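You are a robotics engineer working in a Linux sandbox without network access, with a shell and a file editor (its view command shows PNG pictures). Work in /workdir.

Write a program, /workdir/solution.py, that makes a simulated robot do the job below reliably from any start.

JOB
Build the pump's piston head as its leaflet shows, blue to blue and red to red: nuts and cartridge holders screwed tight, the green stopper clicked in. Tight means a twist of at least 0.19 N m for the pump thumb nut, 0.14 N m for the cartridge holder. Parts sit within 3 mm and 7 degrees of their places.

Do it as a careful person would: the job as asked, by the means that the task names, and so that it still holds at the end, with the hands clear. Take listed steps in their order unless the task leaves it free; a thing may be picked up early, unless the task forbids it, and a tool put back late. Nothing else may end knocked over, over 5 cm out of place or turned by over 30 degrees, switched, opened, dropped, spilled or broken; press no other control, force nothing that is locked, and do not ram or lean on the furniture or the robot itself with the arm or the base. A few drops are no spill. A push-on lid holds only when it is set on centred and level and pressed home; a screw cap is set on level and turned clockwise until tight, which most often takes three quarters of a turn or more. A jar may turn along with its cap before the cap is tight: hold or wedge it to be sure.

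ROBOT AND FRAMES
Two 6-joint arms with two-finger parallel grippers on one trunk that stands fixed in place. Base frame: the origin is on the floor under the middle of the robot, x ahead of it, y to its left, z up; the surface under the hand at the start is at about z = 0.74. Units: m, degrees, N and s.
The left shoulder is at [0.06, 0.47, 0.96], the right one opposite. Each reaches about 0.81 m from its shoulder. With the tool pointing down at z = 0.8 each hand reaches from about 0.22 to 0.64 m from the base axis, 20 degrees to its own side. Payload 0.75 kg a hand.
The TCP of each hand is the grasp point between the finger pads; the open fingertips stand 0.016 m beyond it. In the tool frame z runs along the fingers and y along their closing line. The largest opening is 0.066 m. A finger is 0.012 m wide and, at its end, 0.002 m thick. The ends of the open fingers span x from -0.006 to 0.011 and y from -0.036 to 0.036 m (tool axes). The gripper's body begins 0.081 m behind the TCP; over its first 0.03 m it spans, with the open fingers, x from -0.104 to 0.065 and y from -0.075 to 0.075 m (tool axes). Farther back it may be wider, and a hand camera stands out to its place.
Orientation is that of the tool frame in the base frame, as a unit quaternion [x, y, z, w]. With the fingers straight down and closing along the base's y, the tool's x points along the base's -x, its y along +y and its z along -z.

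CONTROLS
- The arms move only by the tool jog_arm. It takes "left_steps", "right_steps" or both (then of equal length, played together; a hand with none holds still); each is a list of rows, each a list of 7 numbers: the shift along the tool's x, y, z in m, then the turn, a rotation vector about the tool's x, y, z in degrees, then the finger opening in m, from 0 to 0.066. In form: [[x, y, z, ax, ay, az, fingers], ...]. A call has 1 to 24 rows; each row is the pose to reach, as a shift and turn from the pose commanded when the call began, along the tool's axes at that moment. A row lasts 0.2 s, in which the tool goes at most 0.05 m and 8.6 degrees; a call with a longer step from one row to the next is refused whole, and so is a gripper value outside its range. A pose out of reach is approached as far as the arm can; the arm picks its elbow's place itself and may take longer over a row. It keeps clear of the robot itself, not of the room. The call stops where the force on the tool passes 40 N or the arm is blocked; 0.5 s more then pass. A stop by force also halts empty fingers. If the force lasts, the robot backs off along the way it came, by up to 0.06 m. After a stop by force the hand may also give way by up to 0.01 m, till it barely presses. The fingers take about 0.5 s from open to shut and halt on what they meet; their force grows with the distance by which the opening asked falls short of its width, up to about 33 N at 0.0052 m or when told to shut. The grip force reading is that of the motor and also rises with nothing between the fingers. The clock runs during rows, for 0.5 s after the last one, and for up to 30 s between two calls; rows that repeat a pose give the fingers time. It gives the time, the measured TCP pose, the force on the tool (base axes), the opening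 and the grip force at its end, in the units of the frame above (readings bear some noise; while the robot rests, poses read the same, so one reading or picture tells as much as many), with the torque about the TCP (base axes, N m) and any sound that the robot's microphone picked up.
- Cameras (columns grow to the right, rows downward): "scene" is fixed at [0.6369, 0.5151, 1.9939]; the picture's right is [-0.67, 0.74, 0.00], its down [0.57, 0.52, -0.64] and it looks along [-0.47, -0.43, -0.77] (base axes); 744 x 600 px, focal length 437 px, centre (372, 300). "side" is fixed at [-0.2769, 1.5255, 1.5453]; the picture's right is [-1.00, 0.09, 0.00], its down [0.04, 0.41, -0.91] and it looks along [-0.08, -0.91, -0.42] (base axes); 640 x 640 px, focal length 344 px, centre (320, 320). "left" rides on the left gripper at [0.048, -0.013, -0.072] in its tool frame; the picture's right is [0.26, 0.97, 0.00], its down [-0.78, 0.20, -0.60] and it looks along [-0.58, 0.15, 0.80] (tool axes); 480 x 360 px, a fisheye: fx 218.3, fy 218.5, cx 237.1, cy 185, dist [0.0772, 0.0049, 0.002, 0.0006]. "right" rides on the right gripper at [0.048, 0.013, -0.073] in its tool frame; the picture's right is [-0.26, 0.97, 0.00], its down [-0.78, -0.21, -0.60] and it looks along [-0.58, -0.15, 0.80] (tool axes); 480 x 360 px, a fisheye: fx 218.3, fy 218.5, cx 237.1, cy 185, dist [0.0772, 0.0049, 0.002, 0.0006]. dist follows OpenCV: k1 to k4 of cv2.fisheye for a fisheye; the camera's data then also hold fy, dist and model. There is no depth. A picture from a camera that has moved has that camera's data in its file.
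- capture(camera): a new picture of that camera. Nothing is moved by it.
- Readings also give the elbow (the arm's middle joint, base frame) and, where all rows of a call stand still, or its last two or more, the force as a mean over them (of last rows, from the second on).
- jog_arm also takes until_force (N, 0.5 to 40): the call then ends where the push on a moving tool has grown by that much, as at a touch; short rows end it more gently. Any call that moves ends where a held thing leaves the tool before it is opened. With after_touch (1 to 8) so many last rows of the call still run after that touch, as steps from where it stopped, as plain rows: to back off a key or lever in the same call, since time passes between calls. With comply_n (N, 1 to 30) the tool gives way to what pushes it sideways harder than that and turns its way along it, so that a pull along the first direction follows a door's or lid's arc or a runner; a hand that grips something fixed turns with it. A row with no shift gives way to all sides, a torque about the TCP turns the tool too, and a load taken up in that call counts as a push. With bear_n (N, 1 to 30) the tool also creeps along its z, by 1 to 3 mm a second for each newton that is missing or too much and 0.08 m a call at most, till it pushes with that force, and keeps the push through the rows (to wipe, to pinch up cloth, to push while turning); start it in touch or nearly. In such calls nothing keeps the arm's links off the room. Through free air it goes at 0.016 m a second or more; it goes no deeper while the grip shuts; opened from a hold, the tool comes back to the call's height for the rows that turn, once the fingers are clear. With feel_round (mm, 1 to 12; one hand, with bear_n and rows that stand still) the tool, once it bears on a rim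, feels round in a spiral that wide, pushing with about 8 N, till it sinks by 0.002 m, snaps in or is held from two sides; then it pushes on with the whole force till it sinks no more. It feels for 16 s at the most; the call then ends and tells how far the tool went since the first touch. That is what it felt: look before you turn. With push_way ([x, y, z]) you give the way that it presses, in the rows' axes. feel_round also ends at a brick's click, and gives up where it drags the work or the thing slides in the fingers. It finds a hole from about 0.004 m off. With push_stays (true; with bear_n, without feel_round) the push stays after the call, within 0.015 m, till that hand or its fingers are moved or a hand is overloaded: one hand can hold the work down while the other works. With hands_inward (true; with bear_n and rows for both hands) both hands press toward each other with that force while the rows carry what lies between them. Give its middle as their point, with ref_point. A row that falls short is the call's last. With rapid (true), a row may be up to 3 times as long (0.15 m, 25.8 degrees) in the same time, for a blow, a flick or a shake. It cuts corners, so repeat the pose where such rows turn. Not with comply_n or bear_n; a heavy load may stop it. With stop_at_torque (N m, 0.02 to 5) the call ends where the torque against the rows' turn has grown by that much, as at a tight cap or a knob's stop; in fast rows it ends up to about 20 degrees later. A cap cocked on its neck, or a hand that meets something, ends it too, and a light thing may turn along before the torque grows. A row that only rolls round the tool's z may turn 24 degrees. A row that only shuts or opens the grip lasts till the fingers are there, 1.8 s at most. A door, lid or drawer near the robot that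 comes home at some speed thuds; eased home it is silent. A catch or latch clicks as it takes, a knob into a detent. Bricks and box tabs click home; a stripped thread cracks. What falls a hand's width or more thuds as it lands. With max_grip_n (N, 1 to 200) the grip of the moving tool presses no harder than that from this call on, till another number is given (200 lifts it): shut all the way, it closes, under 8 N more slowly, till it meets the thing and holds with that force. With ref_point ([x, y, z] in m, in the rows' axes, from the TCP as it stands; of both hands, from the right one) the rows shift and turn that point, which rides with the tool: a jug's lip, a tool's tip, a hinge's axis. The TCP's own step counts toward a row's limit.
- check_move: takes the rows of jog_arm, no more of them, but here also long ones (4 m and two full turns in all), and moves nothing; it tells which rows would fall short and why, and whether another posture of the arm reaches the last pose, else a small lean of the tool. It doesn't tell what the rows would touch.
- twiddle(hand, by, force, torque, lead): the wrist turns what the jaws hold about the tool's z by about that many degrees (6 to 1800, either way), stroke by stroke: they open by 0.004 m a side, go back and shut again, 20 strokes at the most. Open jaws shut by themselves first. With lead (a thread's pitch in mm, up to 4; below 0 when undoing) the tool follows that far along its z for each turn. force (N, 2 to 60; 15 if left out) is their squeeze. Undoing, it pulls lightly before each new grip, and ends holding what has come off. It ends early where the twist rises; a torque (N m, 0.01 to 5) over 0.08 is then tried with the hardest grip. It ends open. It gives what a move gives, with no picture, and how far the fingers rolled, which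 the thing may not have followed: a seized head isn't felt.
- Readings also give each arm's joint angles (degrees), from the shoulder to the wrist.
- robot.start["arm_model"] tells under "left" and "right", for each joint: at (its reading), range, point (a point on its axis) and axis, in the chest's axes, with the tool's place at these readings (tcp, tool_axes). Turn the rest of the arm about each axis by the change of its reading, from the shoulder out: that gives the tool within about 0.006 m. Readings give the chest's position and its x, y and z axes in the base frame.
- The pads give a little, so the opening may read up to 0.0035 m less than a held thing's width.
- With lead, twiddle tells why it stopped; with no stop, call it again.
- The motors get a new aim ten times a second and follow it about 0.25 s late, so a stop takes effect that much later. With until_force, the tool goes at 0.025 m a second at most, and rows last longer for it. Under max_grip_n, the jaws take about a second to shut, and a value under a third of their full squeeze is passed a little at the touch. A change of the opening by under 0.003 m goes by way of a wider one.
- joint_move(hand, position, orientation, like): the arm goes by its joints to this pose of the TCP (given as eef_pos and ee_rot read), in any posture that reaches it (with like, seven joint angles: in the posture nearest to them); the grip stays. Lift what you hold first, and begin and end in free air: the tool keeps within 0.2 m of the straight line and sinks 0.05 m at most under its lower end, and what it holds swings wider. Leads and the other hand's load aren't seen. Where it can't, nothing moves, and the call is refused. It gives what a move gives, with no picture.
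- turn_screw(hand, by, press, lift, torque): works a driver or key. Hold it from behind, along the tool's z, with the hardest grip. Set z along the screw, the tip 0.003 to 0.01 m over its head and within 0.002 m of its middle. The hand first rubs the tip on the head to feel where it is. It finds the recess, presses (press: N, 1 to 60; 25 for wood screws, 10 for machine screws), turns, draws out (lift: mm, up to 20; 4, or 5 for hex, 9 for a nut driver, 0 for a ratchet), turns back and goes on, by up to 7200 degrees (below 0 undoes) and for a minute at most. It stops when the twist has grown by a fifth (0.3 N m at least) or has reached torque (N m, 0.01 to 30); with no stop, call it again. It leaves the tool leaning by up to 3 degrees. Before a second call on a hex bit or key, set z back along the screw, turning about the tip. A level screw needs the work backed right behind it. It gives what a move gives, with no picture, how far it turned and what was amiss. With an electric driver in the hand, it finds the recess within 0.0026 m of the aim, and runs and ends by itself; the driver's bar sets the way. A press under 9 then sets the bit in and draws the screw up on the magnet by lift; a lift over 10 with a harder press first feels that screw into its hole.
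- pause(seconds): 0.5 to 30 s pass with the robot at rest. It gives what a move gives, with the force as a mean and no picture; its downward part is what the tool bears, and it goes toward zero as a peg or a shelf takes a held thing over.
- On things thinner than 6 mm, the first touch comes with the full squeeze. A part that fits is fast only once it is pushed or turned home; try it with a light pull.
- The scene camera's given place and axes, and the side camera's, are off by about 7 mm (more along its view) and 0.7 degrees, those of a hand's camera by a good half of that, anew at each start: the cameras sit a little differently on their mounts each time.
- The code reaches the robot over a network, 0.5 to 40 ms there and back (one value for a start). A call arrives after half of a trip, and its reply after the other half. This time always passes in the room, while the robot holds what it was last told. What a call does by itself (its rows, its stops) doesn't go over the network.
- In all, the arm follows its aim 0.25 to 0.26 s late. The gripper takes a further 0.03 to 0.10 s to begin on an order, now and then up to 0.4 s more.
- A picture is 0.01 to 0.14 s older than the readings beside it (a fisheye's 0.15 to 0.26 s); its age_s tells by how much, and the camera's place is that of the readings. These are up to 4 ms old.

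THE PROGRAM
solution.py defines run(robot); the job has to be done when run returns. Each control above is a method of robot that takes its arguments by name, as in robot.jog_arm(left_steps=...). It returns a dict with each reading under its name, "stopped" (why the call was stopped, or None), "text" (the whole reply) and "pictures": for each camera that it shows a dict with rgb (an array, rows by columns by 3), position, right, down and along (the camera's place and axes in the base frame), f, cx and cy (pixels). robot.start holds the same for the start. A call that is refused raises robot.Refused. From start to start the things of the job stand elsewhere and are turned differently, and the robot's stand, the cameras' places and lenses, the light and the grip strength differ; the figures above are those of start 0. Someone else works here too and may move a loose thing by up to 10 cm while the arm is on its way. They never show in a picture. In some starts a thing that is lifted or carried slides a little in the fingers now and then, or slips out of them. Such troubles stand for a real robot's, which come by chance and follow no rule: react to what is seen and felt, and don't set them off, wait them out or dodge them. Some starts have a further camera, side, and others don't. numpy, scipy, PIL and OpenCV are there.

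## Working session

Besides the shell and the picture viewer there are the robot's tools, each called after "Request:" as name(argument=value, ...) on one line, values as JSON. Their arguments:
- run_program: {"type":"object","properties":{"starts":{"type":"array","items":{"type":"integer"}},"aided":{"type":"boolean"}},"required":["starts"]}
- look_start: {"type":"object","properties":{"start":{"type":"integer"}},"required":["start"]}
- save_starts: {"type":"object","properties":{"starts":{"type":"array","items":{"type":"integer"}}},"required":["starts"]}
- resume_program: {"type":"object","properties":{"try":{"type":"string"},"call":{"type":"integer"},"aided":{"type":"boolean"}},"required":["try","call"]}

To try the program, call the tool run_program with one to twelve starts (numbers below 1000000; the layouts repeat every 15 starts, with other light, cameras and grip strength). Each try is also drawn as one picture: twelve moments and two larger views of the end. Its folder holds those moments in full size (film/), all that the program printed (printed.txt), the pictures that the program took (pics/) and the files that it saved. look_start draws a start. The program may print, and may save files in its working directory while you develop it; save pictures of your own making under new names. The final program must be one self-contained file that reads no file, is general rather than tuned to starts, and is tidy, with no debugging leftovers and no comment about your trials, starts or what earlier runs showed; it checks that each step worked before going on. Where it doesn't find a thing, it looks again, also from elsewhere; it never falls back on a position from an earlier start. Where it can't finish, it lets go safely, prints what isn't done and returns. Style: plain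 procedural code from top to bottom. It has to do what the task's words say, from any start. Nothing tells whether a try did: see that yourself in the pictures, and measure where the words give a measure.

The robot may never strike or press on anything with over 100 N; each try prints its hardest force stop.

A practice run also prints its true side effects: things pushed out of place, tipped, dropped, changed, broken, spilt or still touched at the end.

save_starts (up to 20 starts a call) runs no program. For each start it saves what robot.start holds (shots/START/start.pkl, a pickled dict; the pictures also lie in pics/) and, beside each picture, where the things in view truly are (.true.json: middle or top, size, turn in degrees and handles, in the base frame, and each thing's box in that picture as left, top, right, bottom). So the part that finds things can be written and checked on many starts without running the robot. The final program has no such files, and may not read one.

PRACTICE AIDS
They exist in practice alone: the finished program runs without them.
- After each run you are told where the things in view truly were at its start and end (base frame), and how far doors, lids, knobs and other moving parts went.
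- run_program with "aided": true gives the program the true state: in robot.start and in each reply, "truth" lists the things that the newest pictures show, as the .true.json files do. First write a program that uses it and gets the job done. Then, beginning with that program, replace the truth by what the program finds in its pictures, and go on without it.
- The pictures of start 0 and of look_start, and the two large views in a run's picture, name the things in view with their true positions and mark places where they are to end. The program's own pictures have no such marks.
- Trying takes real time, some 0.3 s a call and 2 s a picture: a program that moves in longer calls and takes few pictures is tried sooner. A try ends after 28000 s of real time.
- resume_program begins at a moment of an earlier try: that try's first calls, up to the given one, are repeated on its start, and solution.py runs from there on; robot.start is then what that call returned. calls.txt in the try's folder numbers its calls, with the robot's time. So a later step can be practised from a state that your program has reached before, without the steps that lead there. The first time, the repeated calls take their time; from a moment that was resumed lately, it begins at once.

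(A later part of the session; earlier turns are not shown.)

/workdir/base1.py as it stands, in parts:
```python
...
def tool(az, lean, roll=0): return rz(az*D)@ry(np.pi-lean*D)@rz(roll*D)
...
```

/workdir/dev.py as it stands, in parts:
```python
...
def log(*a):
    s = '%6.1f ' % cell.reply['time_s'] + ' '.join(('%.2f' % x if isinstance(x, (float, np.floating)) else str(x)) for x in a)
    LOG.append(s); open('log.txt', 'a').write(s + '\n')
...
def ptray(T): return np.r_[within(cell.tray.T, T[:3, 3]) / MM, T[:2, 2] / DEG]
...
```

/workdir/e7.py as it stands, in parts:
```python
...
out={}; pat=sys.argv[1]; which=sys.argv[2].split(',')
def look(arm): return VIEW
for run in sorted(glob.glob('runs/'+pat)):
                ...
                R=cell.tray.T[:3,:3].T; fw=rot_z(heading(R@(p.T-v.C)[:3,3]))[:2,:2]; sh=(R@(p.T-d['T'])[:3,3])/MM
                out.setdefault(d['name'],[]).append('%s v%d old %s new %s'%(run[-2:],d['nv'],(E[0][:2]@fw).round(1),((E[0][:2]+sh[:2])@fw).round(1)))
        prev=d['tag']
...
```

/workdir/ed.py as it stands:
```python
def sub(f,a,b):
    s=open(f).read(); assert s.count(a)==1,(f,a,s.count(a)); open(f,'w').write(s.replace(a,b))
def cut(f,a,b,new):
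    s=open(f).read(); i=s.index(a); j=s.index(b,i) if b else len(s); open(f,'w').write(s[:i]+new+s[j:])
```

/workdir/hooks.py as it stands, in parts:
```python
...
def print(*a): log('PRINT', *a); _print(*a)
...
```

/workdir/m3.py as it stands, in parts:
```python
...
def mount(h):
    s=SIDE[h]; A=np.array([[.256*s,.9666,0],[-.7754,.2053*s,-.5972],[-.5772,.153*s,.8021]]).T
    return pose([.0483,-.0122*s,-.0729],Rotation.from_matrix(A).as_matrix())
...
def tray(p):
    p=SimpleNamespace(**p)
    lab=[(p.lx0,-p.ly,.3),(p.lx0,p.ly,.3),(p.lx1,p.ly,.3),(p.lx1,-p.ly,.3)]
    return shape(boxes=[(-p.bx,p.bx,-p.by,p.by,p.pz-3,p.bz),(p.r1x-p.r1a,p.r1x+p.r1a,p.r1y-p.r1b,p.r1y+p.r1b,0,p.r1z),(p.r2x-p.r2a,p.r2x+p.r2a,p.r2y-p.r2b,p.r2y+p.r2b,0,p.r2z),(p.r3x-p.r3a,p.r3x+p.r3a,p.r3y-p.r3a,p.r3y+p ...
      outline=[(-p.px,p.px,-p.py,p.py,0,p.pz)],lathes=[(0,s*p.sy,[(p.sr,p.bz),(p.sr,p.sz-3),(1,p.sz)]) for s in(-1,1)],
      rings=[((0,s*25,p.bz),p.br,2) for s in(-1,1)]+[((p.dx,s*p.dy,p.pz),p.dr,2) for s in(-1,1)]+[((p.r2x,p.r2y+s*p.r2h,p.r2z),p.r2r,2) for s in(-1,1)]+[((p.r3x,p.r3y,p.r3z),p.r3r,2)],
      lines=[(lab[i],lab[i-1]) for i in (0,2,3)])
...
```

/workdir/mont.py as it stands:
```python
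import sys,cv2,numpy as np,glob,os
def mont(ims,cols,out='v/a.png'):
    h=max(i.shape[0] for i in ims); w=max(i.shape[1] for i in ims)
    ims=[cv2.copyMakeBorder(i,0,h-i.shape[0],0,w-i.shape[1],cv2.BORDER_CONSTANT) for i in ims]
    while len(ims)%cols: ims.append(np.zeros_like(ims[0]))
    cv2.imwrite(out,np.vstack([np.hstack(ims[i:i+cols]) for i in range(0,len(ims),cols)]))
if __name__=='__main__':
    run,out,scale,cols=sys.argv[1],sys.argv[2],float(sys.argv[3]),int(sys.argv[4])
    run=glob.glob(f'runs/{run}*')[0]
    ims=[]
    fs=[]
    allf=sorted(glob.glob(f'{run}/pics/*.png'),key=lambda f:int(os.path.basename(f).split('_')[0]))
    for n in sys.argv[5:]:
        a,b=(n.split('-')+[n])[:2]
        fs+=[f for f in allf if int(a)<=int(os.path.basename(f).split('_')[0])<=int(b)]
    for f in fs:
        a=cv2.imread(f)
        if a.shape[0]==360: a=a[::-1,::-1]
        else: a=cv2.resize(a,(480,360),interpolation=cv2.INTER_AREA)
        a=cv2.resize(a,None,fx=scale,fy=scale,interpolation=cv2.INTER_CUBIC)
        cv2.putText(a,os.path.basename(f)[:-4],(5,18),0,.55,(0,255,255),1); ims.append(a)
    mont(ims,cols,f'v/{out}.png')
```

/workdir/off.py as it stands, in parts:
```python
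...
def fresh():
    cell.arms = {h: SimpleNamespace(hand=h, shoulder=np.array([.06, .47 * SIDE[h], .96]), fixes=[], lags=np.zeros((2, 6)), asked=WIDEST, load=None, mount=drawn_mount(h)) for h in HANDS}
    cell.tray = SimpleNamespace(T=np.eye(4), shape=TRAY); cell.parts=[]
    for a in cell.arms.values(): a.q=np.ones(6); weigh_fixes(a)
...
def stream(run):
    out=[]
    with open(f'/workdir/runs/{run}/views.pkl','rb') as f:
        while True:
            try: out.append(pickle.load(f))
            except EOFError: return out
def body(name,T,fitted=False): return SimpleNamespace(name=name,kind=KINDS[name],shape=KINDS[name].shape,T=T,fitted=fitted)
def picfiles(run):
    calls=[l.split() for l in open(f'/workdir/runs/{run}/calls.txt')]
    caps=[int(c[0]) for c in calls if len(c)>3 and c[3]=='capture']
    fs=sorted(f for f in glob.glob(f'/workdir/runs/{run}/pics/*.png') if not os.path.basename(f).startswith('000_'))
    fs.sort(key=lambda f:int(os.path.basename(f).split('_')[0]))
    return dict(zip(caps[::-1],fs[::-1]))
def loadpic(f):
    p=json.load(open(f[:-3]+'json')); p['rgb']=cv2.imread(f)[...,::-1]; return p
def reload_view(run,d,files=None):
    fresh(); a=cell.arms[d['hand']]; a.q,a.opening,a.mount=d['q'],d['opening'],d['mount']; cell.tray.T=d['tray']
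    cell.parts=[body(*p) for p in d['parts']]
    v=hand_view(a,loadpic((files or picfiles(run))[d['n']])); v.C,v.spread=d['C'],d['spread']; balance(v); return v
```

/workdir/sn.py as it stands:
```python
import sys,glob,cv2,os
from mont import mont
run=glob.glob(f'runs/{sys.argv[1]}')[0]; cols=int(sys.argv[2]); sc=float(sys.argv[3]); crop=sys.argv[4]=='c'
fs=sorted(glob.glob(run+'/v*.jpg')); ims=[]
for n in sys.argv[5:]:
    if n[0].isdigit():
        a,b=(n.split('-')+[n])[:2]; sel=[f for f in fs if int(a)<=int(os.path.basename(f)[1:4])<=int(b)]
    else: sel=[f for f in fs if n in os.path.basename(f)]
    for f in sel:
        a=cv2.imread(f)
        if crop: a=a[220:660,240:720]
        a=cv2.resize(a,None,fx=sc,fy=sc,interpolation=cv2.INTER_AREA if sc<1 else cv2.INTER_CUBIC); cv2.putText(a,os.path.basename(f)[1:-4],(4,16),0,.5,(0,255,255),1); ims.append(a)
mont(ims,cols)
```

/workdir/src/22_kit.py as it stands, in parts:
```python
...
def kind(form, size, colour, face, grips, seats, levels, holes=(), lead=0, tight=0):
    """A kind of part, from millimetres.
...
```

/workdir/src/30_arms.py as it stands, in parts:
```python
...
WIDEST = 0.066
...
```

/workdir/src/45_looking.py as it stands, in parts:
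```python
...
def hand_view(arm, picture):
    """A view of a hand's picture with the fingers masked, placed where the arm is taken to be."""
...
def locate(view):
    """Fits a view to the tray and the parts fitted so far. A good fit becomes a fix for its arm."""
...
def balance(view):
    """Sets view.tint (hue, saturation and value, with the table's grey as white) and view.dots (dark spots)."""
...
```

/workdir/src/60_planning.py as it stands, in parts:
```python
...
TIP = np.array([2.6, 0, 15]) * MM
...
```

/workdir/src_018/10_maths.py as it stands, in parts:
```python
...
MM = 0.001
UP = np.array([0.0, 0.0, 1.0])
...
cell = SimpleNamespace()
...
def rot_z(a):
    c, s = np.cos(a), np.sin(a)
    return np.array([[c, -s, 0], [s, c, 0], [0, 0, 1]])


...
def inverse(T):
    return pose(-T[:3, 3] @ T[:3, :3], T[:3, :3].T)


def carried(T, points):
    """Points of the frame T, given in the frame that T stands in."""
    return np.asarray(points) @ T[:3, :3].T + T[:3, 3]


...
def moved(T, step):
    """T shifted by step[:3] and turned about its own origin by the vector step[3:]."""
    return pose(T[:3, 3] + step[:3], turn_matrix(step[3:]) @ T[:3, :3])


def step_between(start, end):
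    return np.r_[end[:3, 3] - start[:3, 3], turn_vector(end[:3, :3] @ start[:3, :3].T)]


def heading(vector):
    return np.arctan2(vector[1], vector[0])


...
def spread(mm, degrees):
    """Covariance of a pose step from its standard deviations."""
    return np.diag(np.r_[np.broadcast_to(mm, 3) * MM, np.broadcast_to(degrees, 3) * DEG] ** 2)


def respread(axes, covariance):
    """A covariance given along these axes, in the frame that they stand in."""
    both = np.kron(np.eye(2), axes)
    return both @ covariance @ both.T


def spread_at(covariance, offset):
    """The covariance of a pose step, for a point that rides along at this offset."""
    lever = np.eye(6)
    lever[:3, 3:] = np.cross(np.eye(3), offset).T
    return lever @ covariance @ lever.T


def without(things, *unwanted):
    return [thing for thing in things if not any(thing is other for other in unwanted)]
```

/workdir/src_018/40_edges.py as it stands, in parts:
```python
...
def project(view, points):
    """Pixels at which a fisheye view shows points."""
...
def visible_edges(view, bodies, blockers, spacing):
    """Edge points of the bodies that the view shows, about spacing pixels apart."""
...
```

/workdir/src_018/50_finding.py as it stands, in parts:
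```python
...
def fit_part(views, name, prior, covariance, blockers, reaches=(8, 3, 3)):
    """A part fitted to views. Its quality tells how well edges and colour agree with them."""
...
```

```bash
cd /workdir && sed -i 's/^def look(arm): return VIEW/import off; off.look=lambda arm: VIEW/' e7.py && python3 e7.py '018_*' stopper,holder,nut,cartridge | sed 's/  */ /g; s/\[ /[/g'
```

```text
thumb nut 45 v43 old [-36. 51.3] new [-36.7 51.2] | 45 v50 old [-34.1 -53.5] new [-34.8 -53.5] | 46 v44 old [-30.6 55.6] new [-31.3 55.5] | 46 v51 old [42.2 -47.1] new [40.3 -47. ] | 47 v51 old [-19.6 59.9] new [-20.2 59.9] | 47 v59 old [33. -54.] new [31.5 -54. ] | 48 v43 old [-26.4 57.2] new [-27.3 57.1] | 48 v51 old [37.7 -50.3] new [36.5 -50.3] | 52 v44 old [-28.6 55.8] new [-29.2 55.8] | 52 v54 old [-9.8 -63.4] new [-11.9 -63.3] | 52 v57 old [-9.5 -61.9] new [-11.7 -61.7] | 53 v44 old [-35.8 52. ] new [-36.6 52. ] | 53 v51 old [-30.9 -55.1] new [-31.8 -55.1]
inlet cartridge 45 v58 old [15.5 19.4] new [14.8 19.4] | 46 v59 old [16.3 18.2] new [15.8 18.4] | 48 v58 old [15. 20.1] new [14.6 20.1] | 52 v65 old [-20.5 14.1] new [-21.3 14.1] | 53 v58 old [15.2 19.3] new [14.7 19.3]
outlet cartridge 45 v62 old [-16.6 -20.4] new [-17.1 -20.3] | 46 v63 old [-14.7 -20.4] new [-15.2 -20.4] | 48 v62 old [12.6 -21.8] new [12.1 -21.8] | 52 v69 old [-14.1 -21.4] new [-14.5 -21.4] | 53 v62 old [-15.5 -20.1] new [-16. -20.1]
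cartridge holder 45 v66 old [-16.5 19.6] new [-15.4 19.7] | 45 v73 old [-13.7 -20.1] new [-12.7 -20.2] | 46 v67 old [-15.4 20.5] new [-14.6 20.7] | 46 v75 old [-16.7 -19.4] new [-15.8 -19.4] | 48 v66 old [-13.1 21.7] new [-11.7 22. ] | 48 v73 old [-15.7 -19.7] new [-14.1 -19.7] | 52 v73 old [-15.1 20.9] new [-14.1 21. ] | 52 v80 old [-14.3 -20.8] new [-13.3 -20.8] | 53 v66 old [-15.4 18.7] new [-13.9 18.8] | 53 v73 old [17.4 -16.5] new [18.8 -16.6]
stopper 45 v80 old [-0.7 -0.7] new [-1.6 -0.7] | 46 v82 old [-0.2 0.4] new [-2.1 0.3] | 48 v82 old [-34.2 151.8] new [-37.2 151.8] | 52 v88 old [-1.8 -1.8] new [-4. -1.8] | 53 v80 old [1.6 -1.1] new [-0.5 -1. ]
```

```bash
cd /workdir && python3 - <<'EOF'
from ed import *
sub('e7.py',"                out.setdefault","                E[0][1]-=min(k.seats/MM,key=lambda s:abs(s-E[0][1]))\n                out.setdefault")
sub('e7.py',"'%s v%d old %s new %s'%(run[-2:],d['nv'],(E[0][:2]@fw).round(1),((E[0][:2]+sh[:2])@fw).round(1))","'%s %.1f>%s'%(run[-2:],(E[0][:2]@fw)[0],((E[0][:2]+sh[:2])@fw).round(1))")
EOF
python3 e7.py '018_*' stopper,holder,nut,cartridge,piston,bush,seal | sed 's/  */ /g; s/\[ /[/g'; python3 sn.py 018_start52 4 0.7 c 52-54 57 85-88
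```

```text
piston 45 -0.1>[-0.1 -0.2] | 45 -0.3>[-0.3 0.1] | 46 -1.3>[-1.3 -0.2] | 46 -1.2>[-1.2 0.6] | 47 -0.5>[-0.5 0.2] | 47 -2.0>[-2. 0.] | 48 -0.4>[-0.4 0.3] | 48 -1.4>[-1.4 0. ] | 51 -212.3>[-212.3 141.6] | 51 0.0>[0.1 -0. ] | 51 -226.1>[-226.1 113.6] | 51 -1.0>[-1. -0.5] | 52 0.0>[0. -0.3] | 52 -2.2>[-2.2 -0.1] | 53 0.6>[0.6 0.4] | 53 -1.0>[-1. 0.4] | 56 -1.5>[-1.5 -0. ] | 56 -0.3>[-0.3 -0.1]
guide bush 45 -1.7>[-1.7 -1.2] | 45 -0.6>[-0.5 -0.2] | 46 -1.1>[-1.1 0.7] | 46 -0.8>[-0.8 0.1] | 47 -1.5>[-1.5 -0.2] | 47 -1.4>[-1.3 0.3] | 48 -1.4>[-1.3 -0.5] | 48 -1.7>[-1.7 0.7] | 51 -2.1>[-2.1 0.3] | 51 -209.9>[-209.9 84.6] | 51 -1.3>[-1.3 -1.7] | 52 -1.5>[-1.5 -0.8] | 52 -0.9>[-0.9 -0.7] | 53 -2.1>[-2.1 -1.4] | 53 -0.2>[-0.2 -0. ] | 56 -0.1>[-0.1 0.1] | 56 -2.2>[-2.1 -1.1]
wash seal 45 -0.3>[-0.3 0. ] | 45 -0.8>[-0.8 -0.6] | 46 0.1>[0.1 0.3] | 46 -1.2>[-1.2 0.3] | 47 -0.8>[-0.8 0. ] | 47 0.7>[0.7 0. ] | 48 -0.8>[-0.8 1.1] | 48 -0.9>[-0.9 -0.3] | 51 -0.9>[-0.9 0.2] | 51 -209.7>[-209.8 63. ] | 51 -0.2>[-0.2 -0.4] | 52 0.0>[0.1 0.7] | 52 -0.6>[-0.6 0.3] | 53 -0.7>[-0.7 0.4] | 53 -1.3>[-1.3 0.4] | 56 -0.8>[-0.8 0.3] | 56 -0.3>[-0.3 0.1]
piston seal 45 -0.0>[-0. -1.1] | 45 -1.3>[-1.3 0.5] | 46 -0.8>[-0.8 -0.3] | 46 -0.9>[-0.9 0.2] | 47 -1.4>[-1.4 -0.3] | 47 -0.8>[-0.7 0.4] | 48 -0.7>[-0.8 0.5] | 48 -1.4>[-1.4 0.5] | 52 -1.1>[-1.1 0.3] | 52 -0.2>[-0.2 0.8] | 53 -0.9>[-0.9 0.1] | 53 -2.0>[-2. 1.] | 56 -1.3>[-1.2 -0.1] | 56 -1.0>[-1. 0.1]
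thumb nut 45 0.5>[-0.2 -0.2] | 45 -0.3>[-1. -0.3] | 46 0.1>[-0.7 0.4] | 46 0.8>[-1.1 0.5] | 47 -0.1>[-0.8 -0. ] | 47 0.2>[-1.3 -0.2] | 48 0.3>[-0.6 0.1] | 48 -0.1>[-1.3 0.1] | 52 0.6>[0. -0.] | 52 2.1>[-0.1 -1.4] | 52 2.6>[0.4 0.1] | 53 -0.1>[-0.9 0.1] | 53 0.7>[-0.2 -0.6]
inlet cartridge 45 -0.1>[-0.7 -0.2] | 46 -0.5>[-0.9 -0.1] | 48 0.0>[-0.4 0.1] | 52 0.1>[-0.7 -0.1] | 53 -0.7>[-1.2 0. ]
outlet cartridge 45 -0.9>[-1.4 -0.9] | 46 0.5>[-0. -0.5] | 48 -0.3>[-0.8 -0.4] | 52 -0.1>[-0.6 -0.7] | 53 -0.2>[-0.8 -0.3]
cartridge holder 45 -1.9>[-0.8 -0.6] | 45 0.5>[1.4 0.4] | 46 -1.1>[-0.3 0.2] | 46 -1.3>[-0.4 0.3] | 48 0.5>[1.9 0.9] | 48 -0.8>[0.8 0.3] | 52 -1.2>[-0.2 0.3] | 52 -0.2>[0.7 -0.1] | 53 -0.5>[0.9 -1.3] | 53 -0.8>[0.7 0.6]
stopper 45 -0.7>[-1.6 -0.7] | 46 -0.2>[-2.1 0.3] | 48 -34.2>[-37.2 151.8] | 52 -1.8>[-4. -1.8] | 53 1.6>[-0.5 -1. ]
```

View /workdir/v/a.png

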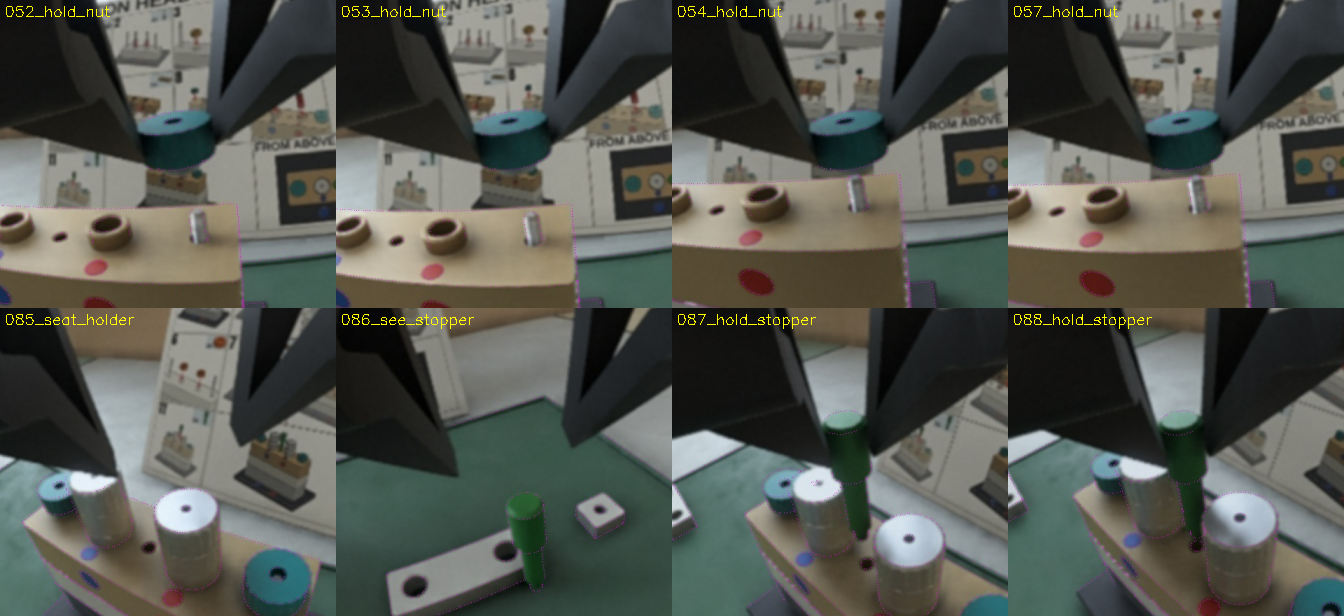

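```bash
cd /workdir && cat > e8.py <<'EOF'
from off import *
import re,off
def mk(los,p0,p1):
    def see_hold(arm,view,first):
        part=arm.load; tool=view.C@inverse(arm.mount); prior,fits=tool@arm.hold,[]
        ray=np.r_[carried(prior,part.kind.height/2*UP)-view.C[:3,3],0,0,0]; nuis=np.outer(ray,ray)*los**2
        level=rot_z(heading(tool[:3,1])-np.pi/2)
        for doubt,reaches,belief in ((p0 if first else p1,(4,3,3),1),(spread((1.2,.7,2.5),(1.5,5,1)),(10,3,3),.9),(spread((4,.7,5),(2,12,1)),(20,8,3,3),.8)):
            doubt=spread_at(respread(level,doubt),prior[:3,3]-carried(tool,TIP))
            fit=fit_part([view],part.name,prior,doubt+nuis,[cell.tray]+without(cell.parts,part),reaches)
            fits.append((belief*fit.quality,doubt@np.linalg.solve(doubt+nuis,step_between(prior,fit.T)),belief))
        _,s,b=max(fits,key=lambda e:e[0]); part.T=moved(prior,s); arm.hold=inverse(tool)@part.T; return b
    return see_hold
V={'img':mk(0,spread((1.2,.7,1),(1.5,2,1)),spread((.5,.3,.5),(.7,1.2,.4))),'mid':mk(.015,spread((.8,.7,1),(1.5,2.5,1)),spread((.3,.3,.5),(.7,1.2,.4))),'pri':mk(.03,spread((.5,.7,1),(1.5,2.5,1)),spread((.2,.3,.5),(.7,1.2,.4)))}
out={}
for run in sorted(glob.glob('runs/'+sys.argv[1])):
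    run=run[5:]; ent={}; last=None
    for l in open(f'runs/{run}/log.txt'):
        m=re.search(r' hold v(\d+)',l)
        if m: last=int(m[1]); ent[last]=[]
        elif 'WORKED' in l: last=None
        m=re.search(r'(press|sink \d+) \[([^]]*)\]',l)
        if m and last: ent[last].append(np.array(m[2].split(),float))
    s0=pickle.load(open(sorted(glob.glob(f'runs/{run}/stock_*.pkl'),key=lambda f:int(f.split('_')[-1][:-4]))[0],'rb')); files=picfiles(run); fresh(); cell.tray.T=s0['tray']
    for n,h,C,q,m in s0['views']:
        a=cell.arms[h]; a.q,a.opening,a.mount=q,WIDEST,m; locate(hand_view(a,loadpic(files[n])))
    prev=None; H={}
    for d in stream(run):
        a=cell.arms[d['hand']]; a.q,a.opening,a.mount=d['q'],d['opening'],d['mount']; p=body(d['name'],d['prior']); cell.parts=[body(*p) for p in d['parts']]+[p]
        v=hand_view(a,loadpic(files[d['n']])); locate(v)
        if d['tag']=='hold':
            balance(v); a.load=p; k=p.kind; E=[e for e in ent.get(d['nv'],[]) if e[2]<(k.seat_z+k.entry)/MM-4 and abs(e[0])<9]
            for key,f in V.items():
                a.hold=a.mount@inverse(d['C'])@d['prior'] if prev!='hold' else H[key]
                f(a,v,prev!='hold'); H[key]=a.hold
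                if E:
                    e=np.mean(E[:3],0); e[1]-=min(k.seats/MM,key=lambda s:abs(s-e[1]))
                    R=cell.tray.T[:3,:3].T; fw=rot_z(heading(R@(p.T-v.C)[:3,3]))[:2,:2]; sh=(R@(p.T-d['T'])[:3,3])/MM
                    out.setdefault(d['name'].split()[-1],{}).setdefault(key,[]).append((e[:2]+sh[:2])@fw)
        prev=d['tag']
for k,o in out.items(): print(k,' | '.join('%s %.1f±%.1f'%(key,np.mean(e,0)[0],np.std(e,0)[0]) for key,e in o.items()),'side ±%.1f'%np.std(o['pri'],0)[1])
for key,e in out['stopper'].items(): print(key,np.array(e)[:,0])
EOF
python3 e8.py '018_*'
```

```text
piston img -0.8±0.7 | mid -0.5±0.9 | pri -0.2±1.2 side ±0.3
bush img -1.4±0.5 | mid -1.9±0.8 | pri -2.2±1.0 side ±0.7
seal img -0.8±0.5 | mid -1.0±0.6 | pri -1.1±0.7 side ±0.4
housing img -0.8±0.6 | mid -1.0±0.7 | pri -1.0±0.8 side ±0.5
head img -0.6±0.6 | mid -0.8±0.7 | pri -0.8±0.7 side ±0.4
nut img -0.6±0.5 | mid -0.5±0.7 | pri -0.4±0.9 side ±0.5
cartridge img -0.5±0.5 | mid -0.8±0.5 | pri -1.1±0.6 side ±0.3
holder img 1.4±1.2 | mid 1.4±1.2 | pri 1.4±1.2 side ±0.9
stopper img -1.9±1.4 | mid -1.8±1.2 | pri -1.9±1.3 side ±0.7
img [-1.27 -2.11 -4.05 -0.34]
mid [-0.83 -1.55 -3.85 -1.01]
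pri [-0.75 -1.51 -4.02 -1.3 ]
```

```bash
cd /workdir && for r in 45 46 53 52 48; do echo -n "$r: "; awk '/FIT stopper/{f=1} f' runs/018_start$r/log.txt | grep "press\|sink\|heard\| hold " | sed 's/  */ /g; s/\[ /[/g; s/[][]//g' | awk '/ hold /{printf "H "; next} /heard/{printf "SNAP "; next} {if($2=="sink"){printf "s%.1f,%.1f,%.1f ",$4,$5,$6} else printf "%.1f,%.1f,%.1f ",$3,$4,$5}' | cut -c1-620; echo; done
```

```text
45: H H -0.2,-0.3,111.8 0.3,-0.9,108.0 SNAP s0.9,-0.4,105.3 

46: H H 0.9,-0.2,112.6 0.1,0.4,112.2 0.5,-0.6,111.5 0.9,-0.2,111.6 0.2,0.4,106.3 SNAP s0.7,0.4,105.3 

53: H H -0.2,-0.4,114.2 0.0,-0.1,114.2 0.2,0.3,114.1 -0.4,-0.4,114.1 -0.2,-0.2,114.0 -0.2,0.1,114.1 1.7,0.6,114.0 1.7,0.7,113.9 1.5,0.1,114.0 -1.5,1.4,114.0 -1.0,1.8,113.9 -0.7,2.1,113.8 0.5,-1.1,114.1 0.7,-0.9,113.9 0.6,-0.9,113.9 1.3,2.5,112.7 1.5,1.2,109.7 1.0,1.4,107.6 SNAP s1.1,1.7,107.1 

52: H H 0.2,-0.8,113.0 0.5,-0.4,112.9 0.7,0.6,112.4 -0.3,-0.9,112.8 0.7,-0.2,112.9 1.4,-0.3,111.6 1.4,-0.4,111.4 1.4,-0.4,111.3 -0.6,1.2,113.1 -0.3,1.4,113.0 -0.8,0.6,113.1 0.3,-1.4,113.1 0.6,-2.5,111.5 0.3,-2.6,106.9 SNAP s0.7,-2.7,105.2 

48: H H 3.0,1.8,112.2 1.7,1.9,111.2 1.7,1.9,111.0 H H -155.6,1.1,0.8 H H H -0.5,-0.1,113.3 0.4,-1.0,113.0 0.4,-1.0,112.9 0.2,-0.1,113.1 0.3,-0.4,113.0 1.1,0.5,113.2 1.3,0.0,113.1 -2.5,1.3,113.2 -1.7,0.4,113.2 -1.2,0.1,113.0 0.5,-1.5,113.2 0.5,-1.6,113.1 0.5,-1.7,113.0 2.0,1.2,112.8 2.2,0.8,112.7 1.8,0.9,112.6 -0.1,-0.1,113.0 -0.5,-0.4,112.8 1.9,-1.3,112.9 2.6,-2.2,113.0 0.2,2.5,113.3 -0.1,2.4,113.1 -0.3,2.4,113.1 H H H 0.6,0.1,112.6 0.7,-0.2,112.6 0.9,-0.4,112.5 0.2,-0.4,112.9 0.4,-0.5,112.9 0.2,-0.5,112.9 1.3,-0.3,112.9 1.4,-0.5,112.8 -0.6,0.8,113.2 -0.8,0.8,113.1 -0.9,0.7,113.1 
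```

```bash
cd /workdir && cat > e9.py <<'EOF'
from off import *
ims=[]
for spec in sys.argv[1:]:
    run,nv=spec.split(':'); run=glob.glob('runs/'+run)[0][5:]
    for d in stream(run):
        if str(d['nv']) not in nv.split(','): continue
        v=reload_view(run,d); tool=v.C@inverse(d['mount']); bl=[cell.tray]+cell.parts
        doubt=spread_at(respread(tool[:3,:3],spread((1.2,.7,1),(4,4,1))),d['T'][:3,3]-carried(tool,TIP))
        f=fit_part([v],d['name'],d['T'],doubt,bl,(8,3,3,3)); print(spec,ptray(d['T']),ptray(f.T),'%.2f'%f.match)
        c=project(v,carried(f.T,(0,0,.022))).round(); S=4; w,h=32,70
        im=cv2.resize(cv2.getRectSubPix(v.image,(2*w+1,2*h+1),tuple(c))[...,::-1],None,fx=S,fy=S,interpolation=cv2.INTER_CUBIC); im=(255*(np.clip(im,0,255)/255)**.6).astype('u1')
        for b,col in ((f,(255,0,255)),):
            for q in project(v,visible_edges(v,[b]+bl,[],2)[0]): cv2.circle(im,tuple(((q-c+(w,h)+.5)*S).astype(int)),1,col,-1)
        ims.append(im[::-1,::-1].copy())
mont(ims,6)
EOF
python3 e9.py 018*45:80 018*46:82 018*53:80 018*52:88 018*48:80
```

```text
018*45:80 [  0.52  -1.84 119.37  -0.35   0.26] [  0.08  -2.46 120.21  -0.18   0.36] 0.69
018*46:82 [  0.5   -0.58 117.1   -0.76   0.54] [ -0.48   0.94 117.82   0.18  -0.87] 0.80
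018*53:80 [  0.24  -1.24 119.1   -0.13   0.26] [ -0.21  -2.4  119.62   0.54   1.72] 0.69
018*52:88 [  2.52  -0.36 120.21  -1.15  -0.96] [  1.3   -1.91 121.13  -0.28   0.27] 0.72
018*48:80 [  4.29  -1.35 120.24  -0.83  -1.21] [  2.4   -3.55 120.4    1.64   1.5 ] 0.77
```

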